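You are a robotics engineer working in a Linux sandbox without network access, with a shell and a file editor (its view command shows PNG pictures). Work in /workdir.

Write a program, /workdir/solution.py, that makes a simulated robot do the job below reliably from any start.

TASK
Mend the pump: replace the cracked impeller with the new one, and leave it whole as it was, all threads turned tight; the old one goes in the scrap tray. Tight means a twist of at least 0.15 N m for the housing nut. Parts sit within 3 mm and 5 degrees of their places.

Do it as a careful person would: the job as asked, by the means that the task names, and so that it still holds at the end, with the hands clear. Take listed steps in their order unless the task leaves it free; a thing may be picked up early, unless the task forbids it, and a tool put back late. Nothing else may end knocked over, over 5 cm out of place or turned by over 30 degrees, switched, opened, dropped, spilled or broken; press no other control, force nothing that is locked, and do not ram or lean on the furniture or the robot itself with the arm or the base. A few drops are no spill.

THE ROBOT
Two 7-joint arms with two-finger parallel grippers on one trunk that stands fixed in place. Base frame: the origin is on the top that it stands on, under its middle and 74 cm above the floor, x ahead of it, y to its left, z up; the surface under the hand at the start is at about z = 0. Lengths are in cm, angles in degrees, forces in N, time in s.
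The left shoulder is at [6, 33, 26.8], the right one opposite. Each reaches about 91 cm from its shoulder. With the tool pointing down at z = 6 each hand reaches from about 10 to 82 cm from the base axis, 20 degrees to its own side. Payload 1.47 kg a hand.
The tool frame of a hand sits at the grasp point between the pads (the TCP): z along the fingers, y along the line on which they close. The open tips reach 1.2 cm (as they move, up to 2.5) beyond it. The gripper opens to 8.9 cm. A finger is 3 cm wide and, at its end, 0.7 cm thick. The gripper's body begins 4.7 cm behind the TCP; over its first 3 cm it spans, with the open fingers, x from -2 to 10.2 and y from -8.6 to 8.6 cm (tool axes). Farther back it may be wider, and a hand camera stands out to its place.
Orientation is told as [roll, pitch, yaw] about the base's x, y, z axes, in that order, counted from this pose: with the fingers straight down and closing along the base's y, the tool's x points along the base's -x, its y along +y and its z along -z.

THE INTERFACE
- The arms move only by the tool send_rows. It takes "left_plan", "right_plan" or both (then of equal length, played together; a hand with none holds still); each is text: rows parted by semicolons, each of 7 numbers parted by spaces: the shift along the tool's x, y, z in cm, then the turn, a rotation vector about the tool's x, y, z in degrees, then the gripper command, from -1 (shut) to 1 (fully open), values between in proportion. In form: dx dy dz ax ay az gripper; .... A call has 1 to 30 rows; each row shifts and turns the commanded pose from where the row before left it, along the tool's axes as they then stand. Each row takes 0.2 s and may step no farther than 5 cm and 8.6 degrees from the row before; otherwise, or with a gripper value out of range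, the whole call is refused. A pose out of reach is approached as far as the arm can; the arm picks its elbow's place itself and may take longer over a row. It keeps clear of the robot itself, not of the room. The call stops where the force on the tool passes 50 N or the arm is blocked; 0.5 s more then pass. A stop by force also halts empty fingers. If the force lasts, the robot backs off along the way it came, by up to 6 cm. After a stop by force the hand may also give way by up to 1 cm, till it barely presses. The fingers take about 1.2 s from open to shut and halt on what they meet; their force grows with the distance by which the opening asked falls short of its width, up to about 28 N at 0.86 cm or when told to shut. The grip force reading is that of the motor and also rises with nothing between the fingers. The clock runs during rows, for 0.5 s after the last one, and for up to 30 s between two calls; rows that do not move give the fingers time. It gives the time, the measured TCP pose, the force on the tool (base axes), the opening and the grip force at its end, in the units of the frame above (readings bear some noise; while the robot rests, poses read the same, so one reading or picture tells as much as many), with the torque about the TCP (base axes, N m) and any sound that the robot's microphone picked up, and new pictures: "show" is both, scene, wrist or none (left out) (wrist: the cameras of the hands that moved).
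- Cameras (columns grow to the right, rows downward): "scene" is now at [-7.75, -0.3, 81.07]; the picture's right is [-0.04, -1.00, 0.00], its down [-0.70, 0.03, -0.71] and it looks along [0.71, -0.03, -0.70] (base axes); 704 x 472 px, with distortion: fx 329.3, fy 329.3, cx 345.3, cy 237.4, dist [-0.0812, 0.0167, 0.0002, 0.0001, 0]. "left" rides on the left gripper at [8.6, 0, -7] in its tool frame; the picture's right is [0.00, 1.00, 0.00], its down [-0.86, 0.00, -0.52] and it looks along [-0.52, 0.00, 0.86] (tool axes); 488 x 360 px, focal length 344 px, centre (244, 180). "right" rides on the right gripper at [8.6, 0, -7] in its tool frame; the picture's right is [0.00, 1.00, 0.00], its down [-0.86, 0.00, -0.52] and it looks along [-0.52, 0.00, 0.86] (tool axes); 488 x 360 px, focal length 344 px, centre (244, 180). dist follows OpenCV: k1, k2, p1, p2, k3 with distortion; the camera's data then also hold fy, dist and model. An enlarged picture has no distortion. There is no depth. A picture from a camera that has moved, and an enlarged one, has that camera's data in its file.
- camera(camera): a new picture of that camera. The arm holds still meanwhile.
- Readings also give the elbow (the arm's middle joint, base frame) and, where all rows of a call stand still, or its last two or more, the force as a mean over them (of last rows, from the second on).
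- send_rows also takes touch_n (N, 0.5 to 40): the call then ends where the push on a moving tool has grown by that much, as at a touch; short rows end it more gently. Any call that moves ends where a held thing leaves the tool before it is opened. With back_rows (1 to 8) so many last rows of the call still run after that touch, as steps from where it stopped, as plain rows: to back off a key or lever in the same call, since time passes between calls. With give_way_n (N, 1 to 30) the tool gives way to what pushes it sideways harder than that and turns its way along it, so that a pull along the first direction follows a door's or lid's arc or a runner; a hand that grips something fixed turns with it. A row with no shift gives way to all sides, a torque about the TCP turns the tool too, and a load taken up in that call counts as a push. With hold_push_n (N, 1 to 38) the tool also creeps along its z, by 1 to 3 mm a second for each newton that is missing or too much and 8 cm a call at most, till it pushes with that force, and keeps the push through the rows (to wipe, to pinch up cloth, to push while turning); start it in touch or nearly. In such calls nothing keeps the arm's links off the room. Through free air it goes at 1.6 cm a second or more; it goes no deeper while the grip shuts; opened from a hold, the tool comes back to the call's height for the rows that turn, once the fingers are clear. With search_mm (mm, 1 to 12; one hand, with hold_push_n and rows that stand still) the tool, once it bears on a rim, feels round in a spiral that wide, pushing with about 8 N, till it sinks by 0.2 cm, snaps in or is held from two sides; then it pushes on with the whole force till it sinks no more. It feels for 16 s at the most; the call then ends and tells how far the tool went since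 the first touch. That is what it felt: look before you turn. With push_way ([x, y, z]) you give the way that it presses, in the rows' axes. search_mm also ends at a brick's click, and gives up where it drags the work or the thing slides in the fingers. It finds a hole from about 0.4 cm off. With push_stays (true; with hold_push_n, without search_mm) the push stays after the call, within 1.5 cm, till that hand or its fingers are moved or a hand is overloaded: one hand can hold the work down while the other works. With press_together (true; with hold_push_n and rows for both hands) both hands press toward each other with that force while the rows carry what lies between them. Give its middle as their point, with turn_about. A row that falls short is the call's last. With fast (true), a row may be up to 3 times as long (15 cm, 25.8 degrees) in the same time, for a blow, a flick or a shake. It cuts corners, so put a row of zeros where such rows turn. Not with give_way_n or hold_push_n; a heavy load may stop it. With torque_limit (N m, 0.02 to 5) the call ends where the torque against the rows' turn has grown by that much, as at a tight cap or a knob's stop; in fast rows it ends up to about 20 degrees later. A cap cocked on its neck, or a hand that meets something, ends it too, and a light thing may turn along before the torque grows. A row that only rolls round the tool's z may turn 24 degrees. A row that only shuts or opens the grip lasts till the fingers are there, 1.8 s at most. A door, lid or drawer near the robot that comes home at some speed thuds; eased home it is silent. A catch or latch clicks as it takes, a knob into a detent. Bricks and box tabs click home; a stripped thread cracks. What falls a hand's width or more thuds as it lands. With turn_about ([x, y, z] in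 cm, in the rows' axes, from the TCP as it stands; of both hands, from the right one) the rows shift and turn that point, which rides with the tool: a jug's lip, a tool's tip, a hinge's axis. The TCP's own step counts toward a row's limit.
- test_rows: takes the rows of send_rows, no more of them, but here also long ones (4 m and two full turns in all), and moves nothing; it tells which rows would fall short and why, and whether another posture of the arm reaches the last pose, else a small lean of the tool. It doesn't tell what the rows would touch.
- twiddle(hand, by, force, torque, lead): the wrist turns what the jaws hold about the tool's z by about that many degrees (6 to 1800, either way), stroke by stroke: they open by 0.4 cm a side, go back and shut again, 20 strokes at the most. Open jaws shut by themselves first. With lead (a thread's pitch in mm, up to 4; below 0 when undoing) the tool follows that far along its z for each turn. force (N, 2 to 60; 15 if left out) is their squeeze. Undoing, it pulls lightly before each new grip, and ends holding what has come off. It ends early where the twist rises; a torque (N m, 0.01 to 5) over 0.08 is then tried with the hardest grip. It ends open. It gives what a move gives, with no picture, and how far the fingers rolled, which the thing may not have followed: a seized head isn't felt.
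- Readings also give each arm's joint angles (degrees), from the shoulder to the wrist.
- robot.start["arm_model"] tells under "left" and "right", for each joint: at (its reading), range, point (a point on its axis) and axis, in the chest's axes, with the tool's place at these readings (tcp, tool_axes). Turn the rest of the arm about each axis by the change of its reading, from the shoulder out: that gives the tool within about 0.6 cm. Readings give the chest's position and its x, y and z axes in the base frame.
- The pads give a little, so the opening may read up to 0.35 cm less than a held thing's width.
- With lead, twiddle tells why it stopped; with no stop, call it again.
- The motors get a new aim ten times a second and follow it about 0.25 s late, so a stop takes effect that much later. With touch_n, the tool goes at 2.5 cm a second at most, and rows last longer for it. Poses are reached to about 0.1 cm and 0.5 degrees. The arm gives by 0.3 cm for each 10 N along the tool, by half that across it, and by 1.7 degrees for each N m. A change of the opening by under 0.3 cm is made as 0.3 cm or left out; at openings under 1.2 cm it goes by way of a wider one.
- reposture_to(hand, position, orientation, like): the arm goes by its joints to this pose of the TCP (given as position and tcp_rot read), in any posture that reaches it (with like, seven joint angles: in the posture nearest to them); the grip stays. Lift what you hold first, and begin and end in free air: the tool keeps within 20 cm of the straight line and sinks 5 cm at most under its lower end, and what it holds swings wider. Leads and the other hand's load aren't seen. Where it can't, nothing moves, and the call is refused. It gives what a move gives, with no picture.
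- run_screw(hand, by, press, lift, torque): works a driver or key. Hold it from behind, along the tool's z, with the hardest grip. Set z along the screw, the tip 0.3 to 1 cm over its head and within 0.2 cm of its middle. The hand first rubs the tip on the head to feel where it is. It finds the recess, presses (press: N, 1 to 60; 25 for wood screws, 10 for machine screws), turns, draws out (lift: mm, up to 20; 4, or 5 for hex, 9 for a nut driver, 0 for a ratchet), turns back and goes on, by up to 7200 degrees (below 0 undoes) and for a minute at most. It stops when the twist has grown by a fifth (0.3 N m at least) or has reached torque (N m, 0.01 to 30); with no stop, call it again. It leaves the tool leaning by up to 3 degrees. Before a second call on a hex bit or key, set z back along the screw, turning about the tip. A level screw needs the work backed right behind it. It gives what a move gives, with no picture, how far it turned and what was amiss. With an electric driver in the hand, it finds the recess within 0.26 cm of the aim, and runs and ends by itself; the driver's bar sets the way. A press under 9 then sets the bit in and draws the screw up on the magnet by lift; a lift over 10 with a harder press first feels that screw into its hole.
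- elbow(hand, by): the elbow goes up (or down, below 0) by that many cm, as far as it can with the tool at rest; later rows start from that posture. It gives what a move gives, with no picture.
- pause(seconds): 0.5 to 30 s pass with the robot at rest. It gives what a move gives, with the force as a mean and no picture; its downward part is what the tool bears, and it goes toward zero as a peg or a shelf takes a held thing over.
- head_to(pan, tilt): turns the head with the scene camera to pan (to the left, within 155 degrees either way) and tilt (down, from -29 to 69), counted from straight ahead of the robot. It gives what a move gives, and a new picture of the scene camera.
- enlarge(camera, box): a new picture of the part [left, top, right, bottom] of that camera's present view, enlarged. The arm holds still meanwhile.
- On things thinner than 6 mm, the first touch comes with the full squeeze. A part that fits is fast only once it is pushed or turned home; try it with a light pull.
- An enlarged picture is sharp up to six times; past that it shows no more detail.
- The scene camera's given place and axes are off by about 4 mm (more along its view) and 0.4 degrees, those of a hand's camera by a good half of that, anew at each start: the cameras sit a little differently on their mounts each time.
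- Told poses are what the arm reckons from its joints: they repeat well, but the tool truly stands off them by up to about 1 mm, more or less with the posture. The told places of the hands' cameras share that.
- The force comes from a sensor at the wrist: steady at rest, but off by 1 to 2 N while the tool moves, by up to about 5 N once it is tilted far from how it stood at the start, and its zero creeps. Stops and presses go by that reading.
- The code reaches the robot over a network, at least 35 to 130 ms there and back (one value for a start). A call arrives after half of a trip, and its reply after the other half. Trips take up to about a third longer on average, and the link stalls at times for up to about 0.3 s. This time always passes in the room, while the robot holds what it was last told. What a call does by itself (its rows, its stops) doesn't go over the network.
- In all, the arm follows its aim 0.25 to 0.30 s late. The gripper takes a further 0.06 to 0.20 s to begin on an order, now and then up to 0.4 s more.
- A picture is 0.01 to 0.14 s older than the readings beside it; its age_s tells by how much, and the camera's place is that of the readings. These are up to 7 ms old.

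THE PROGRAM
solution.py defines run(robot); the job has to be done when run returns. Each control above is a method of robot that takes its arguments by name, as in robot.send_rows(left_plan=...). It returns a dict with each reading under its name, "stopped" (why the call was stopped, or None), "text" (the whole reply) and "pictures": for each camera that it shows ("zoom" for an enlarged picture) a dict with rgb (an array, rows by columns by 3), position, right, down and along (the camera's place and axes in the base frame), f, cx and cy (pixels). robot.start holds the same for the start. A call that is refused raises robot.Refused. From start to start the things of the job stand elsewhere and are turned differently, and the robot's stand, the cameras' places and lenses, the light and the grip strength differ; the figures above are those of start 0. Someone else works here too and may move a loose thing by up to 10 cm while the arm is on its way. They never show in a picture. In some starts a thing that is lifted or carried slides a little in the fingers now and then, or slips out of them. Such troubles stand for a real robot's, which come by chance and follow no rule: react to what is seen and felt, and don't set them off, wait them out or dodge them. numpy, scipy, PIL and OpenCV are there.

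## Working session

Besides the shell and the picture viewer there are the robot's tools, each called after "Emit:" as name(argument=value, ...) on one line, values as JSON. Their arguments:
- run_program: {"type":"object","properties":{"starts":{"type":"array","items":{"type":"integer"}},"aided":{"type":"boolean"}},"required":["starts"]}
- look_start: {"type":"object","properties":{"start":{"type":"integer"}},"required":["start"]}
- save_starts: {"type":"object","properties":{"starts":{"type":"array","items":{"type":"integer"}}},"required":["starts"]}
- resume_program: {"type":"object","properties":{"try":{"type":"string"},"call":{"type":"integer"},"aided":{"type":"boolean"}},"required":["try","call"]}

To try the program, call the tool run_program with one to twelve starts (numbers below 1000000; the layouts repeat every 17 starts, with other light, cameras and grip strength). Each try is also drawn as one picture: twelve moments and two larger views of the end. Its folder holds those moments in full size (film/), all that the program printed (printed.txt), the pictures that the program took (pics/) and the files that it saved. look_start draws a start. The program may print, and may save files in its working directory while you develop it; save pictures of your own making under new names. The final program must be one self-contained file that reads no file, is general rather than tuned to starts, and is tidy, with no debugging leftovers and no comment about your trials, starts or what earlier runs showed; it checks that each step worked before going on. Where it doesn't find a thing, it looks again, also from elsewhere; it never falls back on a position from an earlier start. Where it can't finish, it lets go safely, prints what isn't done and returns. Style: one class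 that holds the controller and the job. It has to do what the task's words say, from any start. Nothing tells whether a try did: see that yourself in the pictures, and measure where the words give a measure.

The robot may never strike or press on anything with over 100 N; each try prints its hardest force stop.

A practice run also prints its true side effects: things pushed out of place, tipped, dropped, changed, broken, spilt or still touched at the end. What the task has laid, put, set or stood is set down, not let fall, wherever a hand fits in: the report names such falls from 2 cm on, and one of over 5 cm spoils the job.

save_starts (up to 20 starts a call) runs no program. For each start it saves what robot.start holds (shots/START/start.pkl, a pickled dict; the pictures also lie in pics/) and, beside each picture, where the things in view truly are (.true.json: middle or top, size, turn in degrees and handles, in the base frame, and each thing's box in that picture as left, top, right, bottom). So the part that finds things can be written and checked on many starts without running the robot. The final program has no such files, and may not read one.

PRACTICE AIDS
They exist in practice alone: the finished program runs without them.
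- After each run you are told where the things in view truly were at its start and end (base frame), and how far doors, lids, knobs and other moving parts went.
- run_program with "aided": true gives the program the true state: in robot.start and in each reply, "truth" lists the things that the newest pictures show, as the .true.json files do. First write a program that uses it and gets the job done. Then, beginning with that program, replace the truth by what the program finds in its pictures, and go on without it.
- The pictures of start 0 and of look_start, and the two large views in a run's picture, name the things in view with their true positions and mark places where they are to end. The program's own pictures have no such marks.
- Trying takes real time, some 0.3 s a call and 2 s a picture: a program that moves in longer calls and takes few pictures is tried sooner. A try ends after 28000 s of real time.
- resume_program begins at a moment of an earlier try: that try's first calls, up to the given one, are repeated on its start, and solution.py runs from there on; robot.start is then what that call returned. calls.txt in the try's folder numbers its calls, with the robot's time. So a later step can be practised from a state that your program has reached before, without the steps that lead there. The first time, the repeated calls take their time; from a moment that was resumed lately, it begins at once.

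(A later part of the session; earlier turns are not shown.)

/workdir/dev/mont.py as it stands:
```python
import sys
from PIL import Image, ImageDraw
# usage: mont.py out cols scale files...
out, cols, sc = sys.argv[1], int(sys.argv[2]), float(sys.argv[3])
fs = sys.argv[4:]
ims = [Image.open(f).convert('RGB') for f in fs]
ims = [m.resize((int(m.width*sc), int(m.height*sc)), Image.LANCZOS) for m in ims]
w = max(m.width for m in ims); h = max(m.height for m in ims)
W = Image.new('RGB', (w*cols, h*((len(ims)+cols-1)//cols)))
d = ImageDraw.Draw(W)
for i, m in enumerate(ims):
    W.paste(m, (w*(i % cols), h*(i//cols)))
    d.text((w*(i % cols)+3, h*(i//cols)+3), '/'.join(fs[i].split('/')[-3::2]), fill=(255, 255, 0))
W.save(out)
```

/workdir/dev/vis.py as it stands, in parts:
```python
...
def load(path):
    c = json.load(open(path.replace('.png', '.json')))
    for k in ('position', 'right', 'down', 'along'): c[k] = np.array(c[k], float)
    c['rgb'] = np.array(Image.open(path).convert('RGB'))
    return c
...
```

View /tmp/m.png

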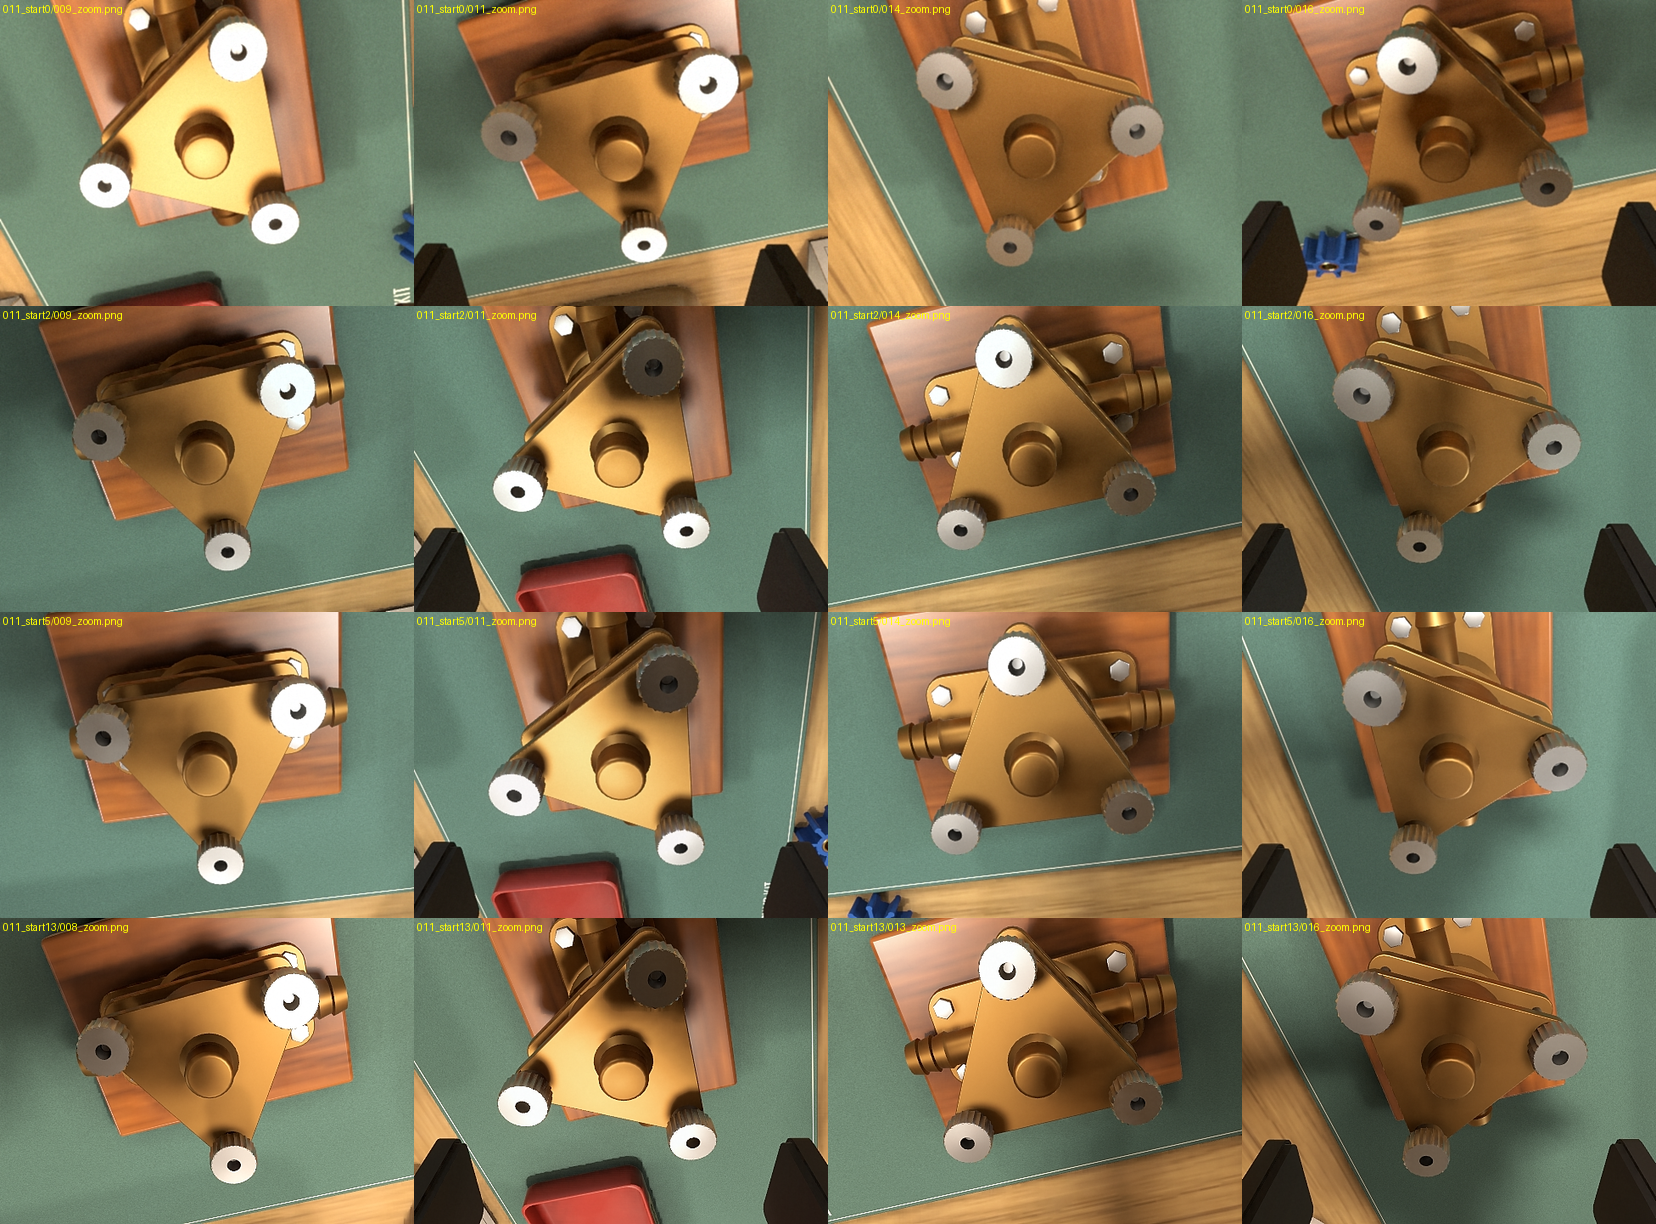

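View /tmp/m2.png

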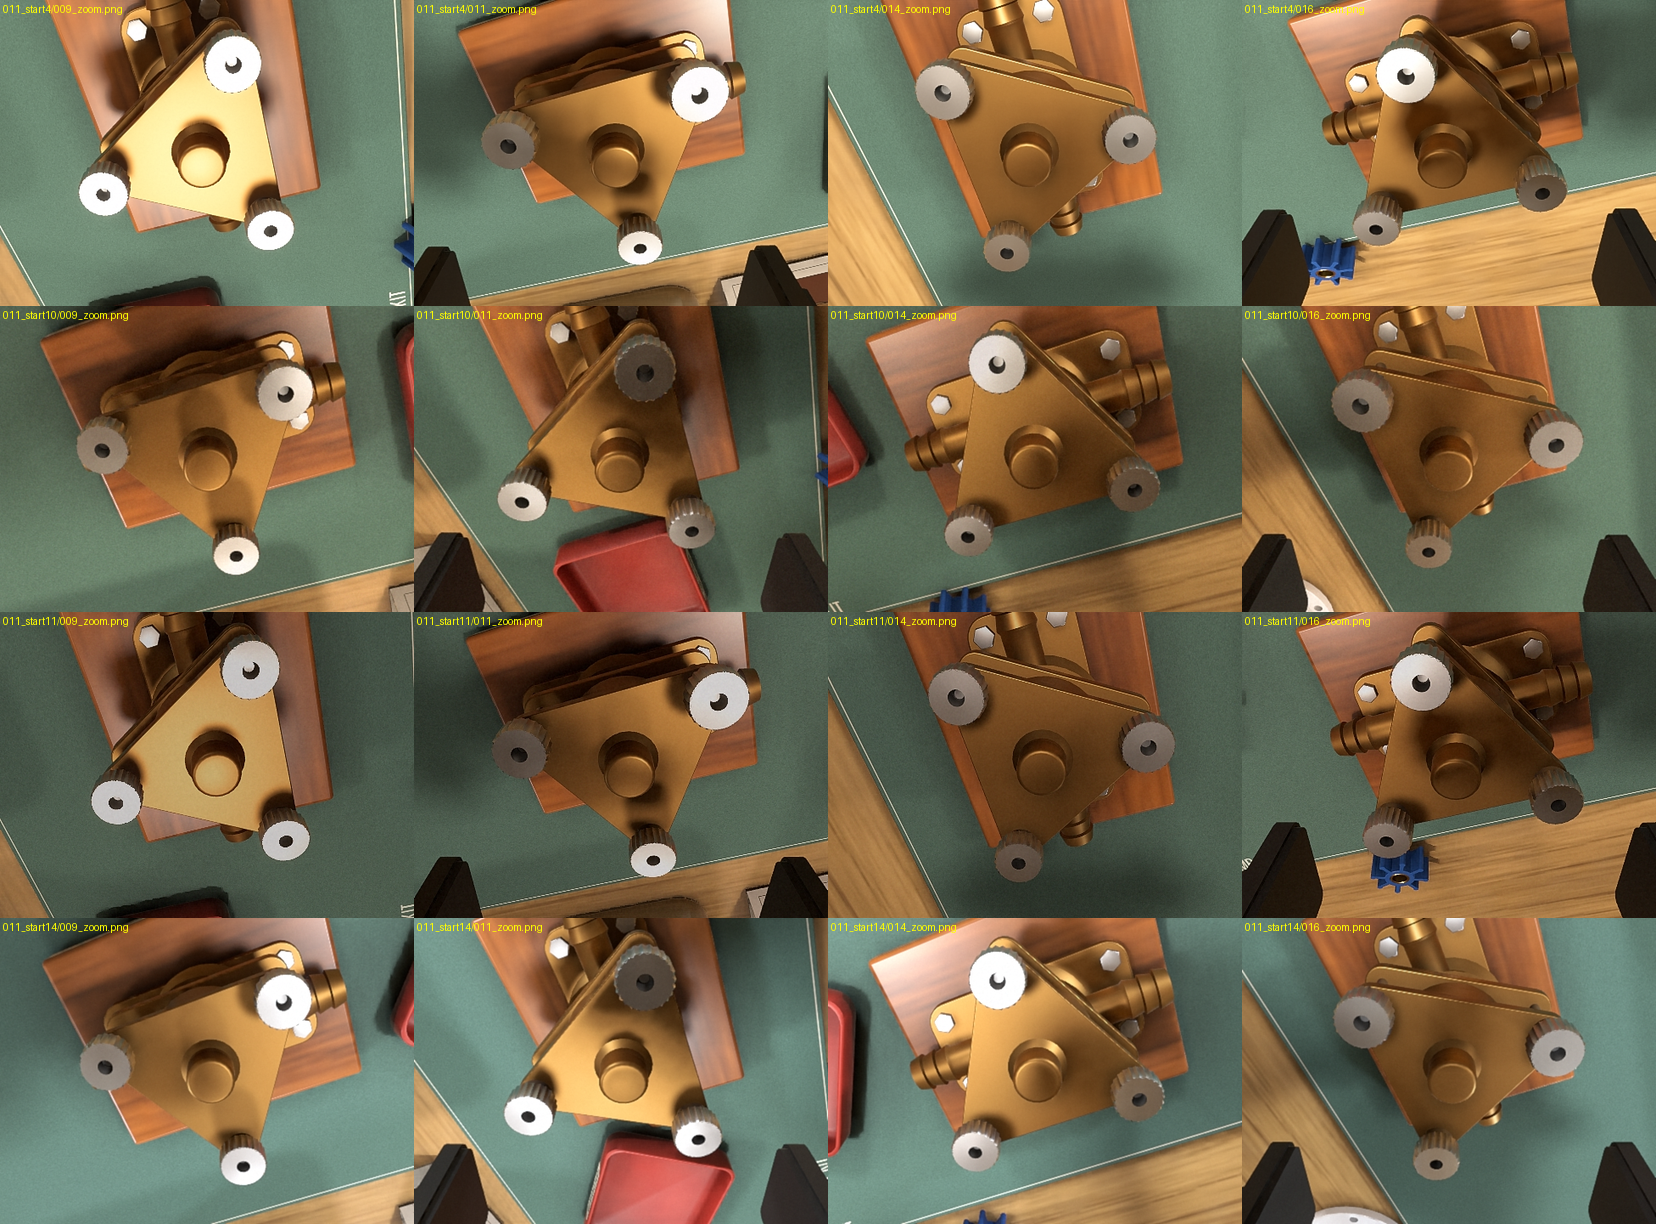

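```bash
cd /workdir; python3 dev/mont.py /tmp/m.png 3 0.8 runs/011_start{0,2,3,4,5,6,10,11,13,14,15,16}/pics/004_scene.png; f=""; for s in 0 2 4 5 10 11 13 14 15 16; do f="$f $(ls runs/011_start$s/pics/*zoom.png | sed -n 6,7p)"; done; python3 dev/mont.py /tmp/m2.png 5 0.65 $f
```

```text
(no output)
```

View /tmp/m.png

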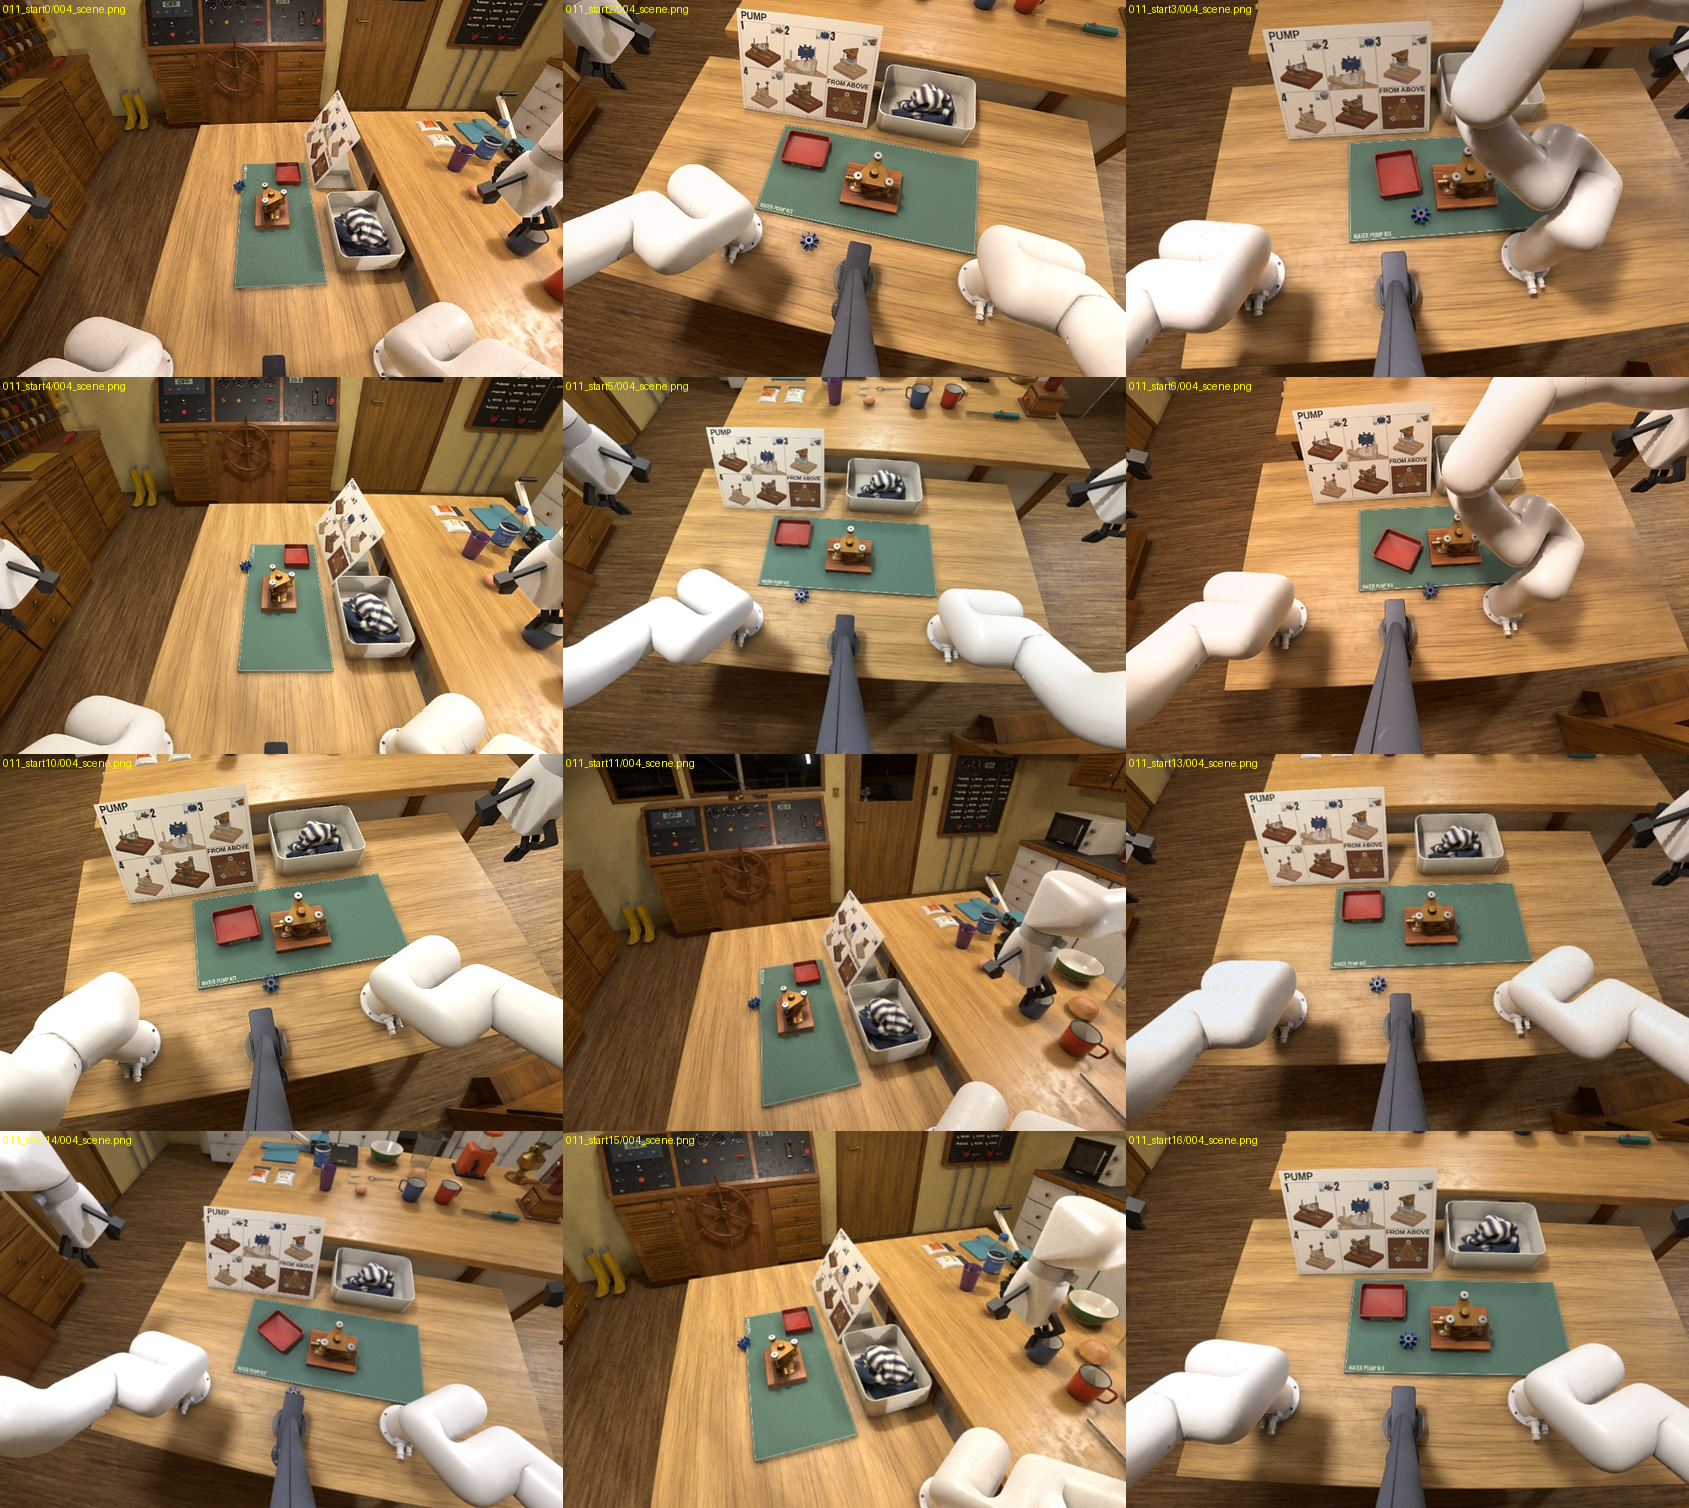

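View /tmp/m2.png

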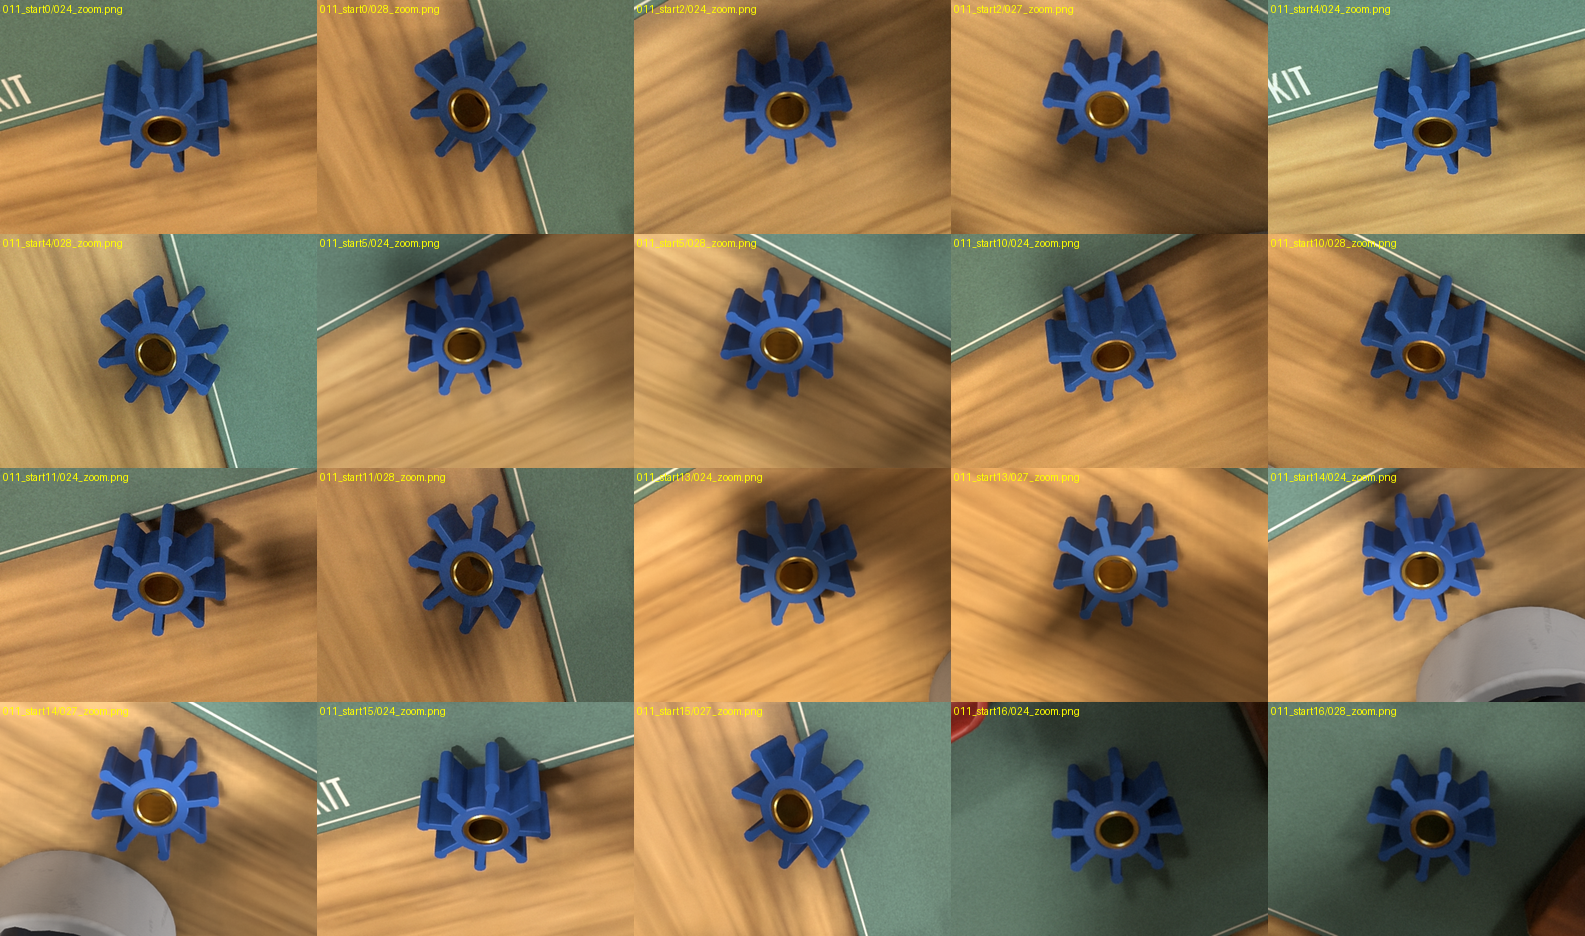

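```bash
cd /workdir; python3 dev/mont.py /tmp/m.png 4 0.85 runs/007_start9/pics/{176,179,183,190,192,194,198,203,206,208,213,217}_zoom.png; python3 - <<'E'
import pickle,glob
for s in range(17):
    d=pickle.load(open(f'shots/{s}/start.pkl','rb'))
    print(s,d['left_position'],d['left_joint angles'],d['right_position'],d['right_joint angles'],d['head pan, tilt'] if 'head pan, tilt' in d else '')
print(d['arm_model']); print(d.keys())
E
```

```text
0 [37.45, 11.52, 36.11] [57.2, -19.8, -18.5, 113.9, -6.2, 85.0, -139.7] [35.79, -15.9, 36.57] [64.5, -29.2, -25.3, 118.5, -12.0, 88.3, -137.5] [-2.1, 44.6]
1 [35.63, 16.26, 38.42] [60.7, -28.3, -22.3, 115.5, -10.4, 91.0, -139.4] [44.42, -21.47, 31.13] [98.6, -42.2, -59.4, 116.4, -35.3, 88.7, -131.8] [-5.6, 45.4]
2 [32.28, 22.11, 38.05] [65.2, -42.4, -25.7, 122.9, -17.1, 96.3, -136.2] [46.03, -4.97, 35.29] [29.1, 2.2, 6.1, 93.9, -0.3, 83.8, -144.7] [13.0, 66.3]
3 [38.46, -7.43, 38.8] [44.6, 10.0, 7.8, 78.4, -1.4, 91.6, -127.8] [33.04, -49.13, 38.84] [-56.6, -32.2, 17.4, 118.3, 9.2, 92.6, 138.6] [-4.4, 65.0]
4 [37.14, 12.26, 32.0] [51.7, -21.1, -15.0, 122.0, -5.4, 78.6, -141.1] [43.15, -16.75, 30.43] [82.6, -23.8, -49.2, 118.6, -18.3, 78.1, -140.2] [0.1, 43.7]
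5 [32.77, 21.46, 38.74] [65.9, -40.5, -25.9, 120.7, -16.5, 96.5, -136.2] [38.76, -5.25, 32.14] [36.2, -9.7, 3.7, 112.0, 0.6, 77.8, -140.4] [4.0, 64.6]
6 [38.74, -5.51, 31.3] [42.7, 5.2, 7.3, 96.8, -0.6, 78.2, -129.9] [37.6, -51.83, 32.6] [-57.9, -23.7, 22.0, 122.1, 8.6, 80.1, 140.5] [-3.9, 67.9]
7 [36.26, 15.0, 36.49] [60.5, -26.4, -22.4, 117.4, -9.7, 87.3, -139.1] [37.19, -12.49, 31.32] [49.2, -21.2, -13.1, 123.3, -4.9, 77.4, -142.0] [7.6, 65.4]
8 [35.15, 17.35, 38.55] [60.6, -30.3, -22.5, 116.5, -11.2, 91.8, -139.4] [42.34, -18.8, 30.98] [82.4, -29.2, -48.7, 120.2, -21.9, 80.7, -138.6] [-1.0, 44.4]
9 [43.35, 16.19, 28.71] [76.4, -19.8, -45.4, 120.7, -14.5, 74.1, -143.2] [37.49, -11.11, 35.35] [54.3, -19.1, -16.0, 114.8, -5.2, 83.7, -140.3] [-1.1, 61.8]
10 [53.13, 3.14, 30.89] [8.7, 17.9, 29.2, 83.2, -8.8, 81.2, -141.8] [39.41, -31.36, 28.86] [63.4, -44.1, -44.4, 131.7, -29.3, 83.8, -148.3] [-10.4, 63.8]
11 [43.43, 15.96, 28.17] [39.6, -13.2, -13.7, 121.6, -3.3, 71.3, -152.7] [42.82, -17.6, 28.66] [82.1, -25.8, -49.8, 122.4, -20.1, 75.8, -139.6] [-13.8, 36.5]
12 [36.08, 15.17, 34.39] [63.0, -28.1, -24.6, 121.7, -11.3, 84.3, -137.9] [37.41, -11.55, 32.51] [55.4, -20.3, -17.5, 120.2, -6.1, 79.3, -140.0] [8.7, 60.4]
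13 [37.44, 11.35, 29.94] [38.5, -18.9, -3.4, 124.2, -1.1, 74.6, -144.4] [38.63, -25.53, 35.31] [75.0, -42.1, -41.0, 120.9, -26.1, 93.0, -139.2] [-2.2, 65.5]
14 [38.67, 6.28, 30.72] [46.1, -11.2, -6.2, 115.8, -1.3, 75.3, -139.6] [35.76, -29.33, 37.1] [74.6, -51.2, -37.9, 121.5, -29.2, 101.4, -137.8] [11.3, 59.7]
15 [44.18, 13.56, 28.78] [75.5, -13.7, -43.9, 117.2, -9.9, 73.1, -144.7] [41.26, -20.97, 30.8] [79.5, -33.8, -46.8, 123.2, -24.2, 82.1, -138.4] [-15.6, 42.1]
16 [39.12, -1.4, 37.33] [41.7, 0.6, 4.4, 92.3, -0.1, 87.1, -133.8] [34.4, -30.95, 35.51] [66.2, -52.5, -35.3, 126.6, -27.7, 99.0, -141.8] [1.1, 63.6]
{'left': {'at': [41.73, 0.65, 4.44, 92.31, -0.06, 87.09, -133.83], 'range': [[-175.0, 175.0], [-116.0, 118.0], [-175.0, 175.0], [-3.0, 181.0], [-175.0, 175.0], [-95.0, 178.0], [-175.0, 175.0]], 'point': [[6.0, 33.0, 0.0], [6.0, 33.0, 0.0], [6.25, 32.78, 29.3], [9.88, 28.99, 29.24], [33.85, 4.04, 35.22], [33.85, 4.04, 35.22], [39.11, -1.44, 25.51]], 'axis': [[0.0, 0.0, -1.0], [0.6656, 0.7463, 0.0], [-0.0084, 0.0075, -0.9999], [0.7213, 0.6926, -0.0009], [-0.6917, 0.7204, 0.0515], [0.7214, 0.6926, 0.0001], [0.0004, -0.0007, 1.0]], 'slides': [False, False, False, False, False, False, False], 'tcp': [39.11, -1.43, 10.53], 'tool_axes': [[-1.0, 0.0, 0.0004], [0.0, 1.0, 0.0007], [-0.0004, 0.0007, -1.0]]}, 'right': {'at': [66.19, -52.52, -35.25, 126.63, -27.66, 98.99, -141.77], 'range': [[-175.0, 175.0], [-116.0, 118.0], [-175.0, 175.0], [-3.0, 181.0], [-175.0, 175.0], [-95.0, 178.0], [-175.0, 175.0]], 'point': [[6.0, -33.0, 0.0], [6.0, -33.0, 0.0], [-3.39, -54.27, 17.83], [0.44, -53.11, 21.23], [28.39, -35.67, 33.39], [28.39, -35.67, 33.39], [34.37, -30.97, 23.7]], 'axis': [[0.0, 0.0, 1.0], [-0.9149, 0.4037, 0.0], [-0.3203, -0.726, 0.6085], [-0.6053, 0.651, 0.458], [0.7759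, 0.611, 0.157], [-0.6186, 0.7857, -0.0005], [0.0009, 0.0001, -1.0]], 'slides': [False, False, False, False, False, False, False], 'tcp': [34.38, -30.97, 8.72], 'tool_axes': [[-1.0, 0.0003, -0.0009], [0.0003, 1.0, 0.0001], [0.0009, 0.0001, -1.0]]}}
dict_keys(['stopped', 'text', 'clock', 'left_position', 'left_tcp_rot', 'left_wrist_force', 'left_wrist_torque', 'left_width', 'left_gripper_force', 'left_joint angles', 'left_elbow', 'right_position', 'right_tcp_rot', 'right_wrist_force', 'right_wrist_torque', 'right_width', 'right_gripper_force', 'right_joint angles', 'right_elbow', 'chest position', 'chest axes', 'head pan, tilt', 'pictures', 'arm_model'])
```

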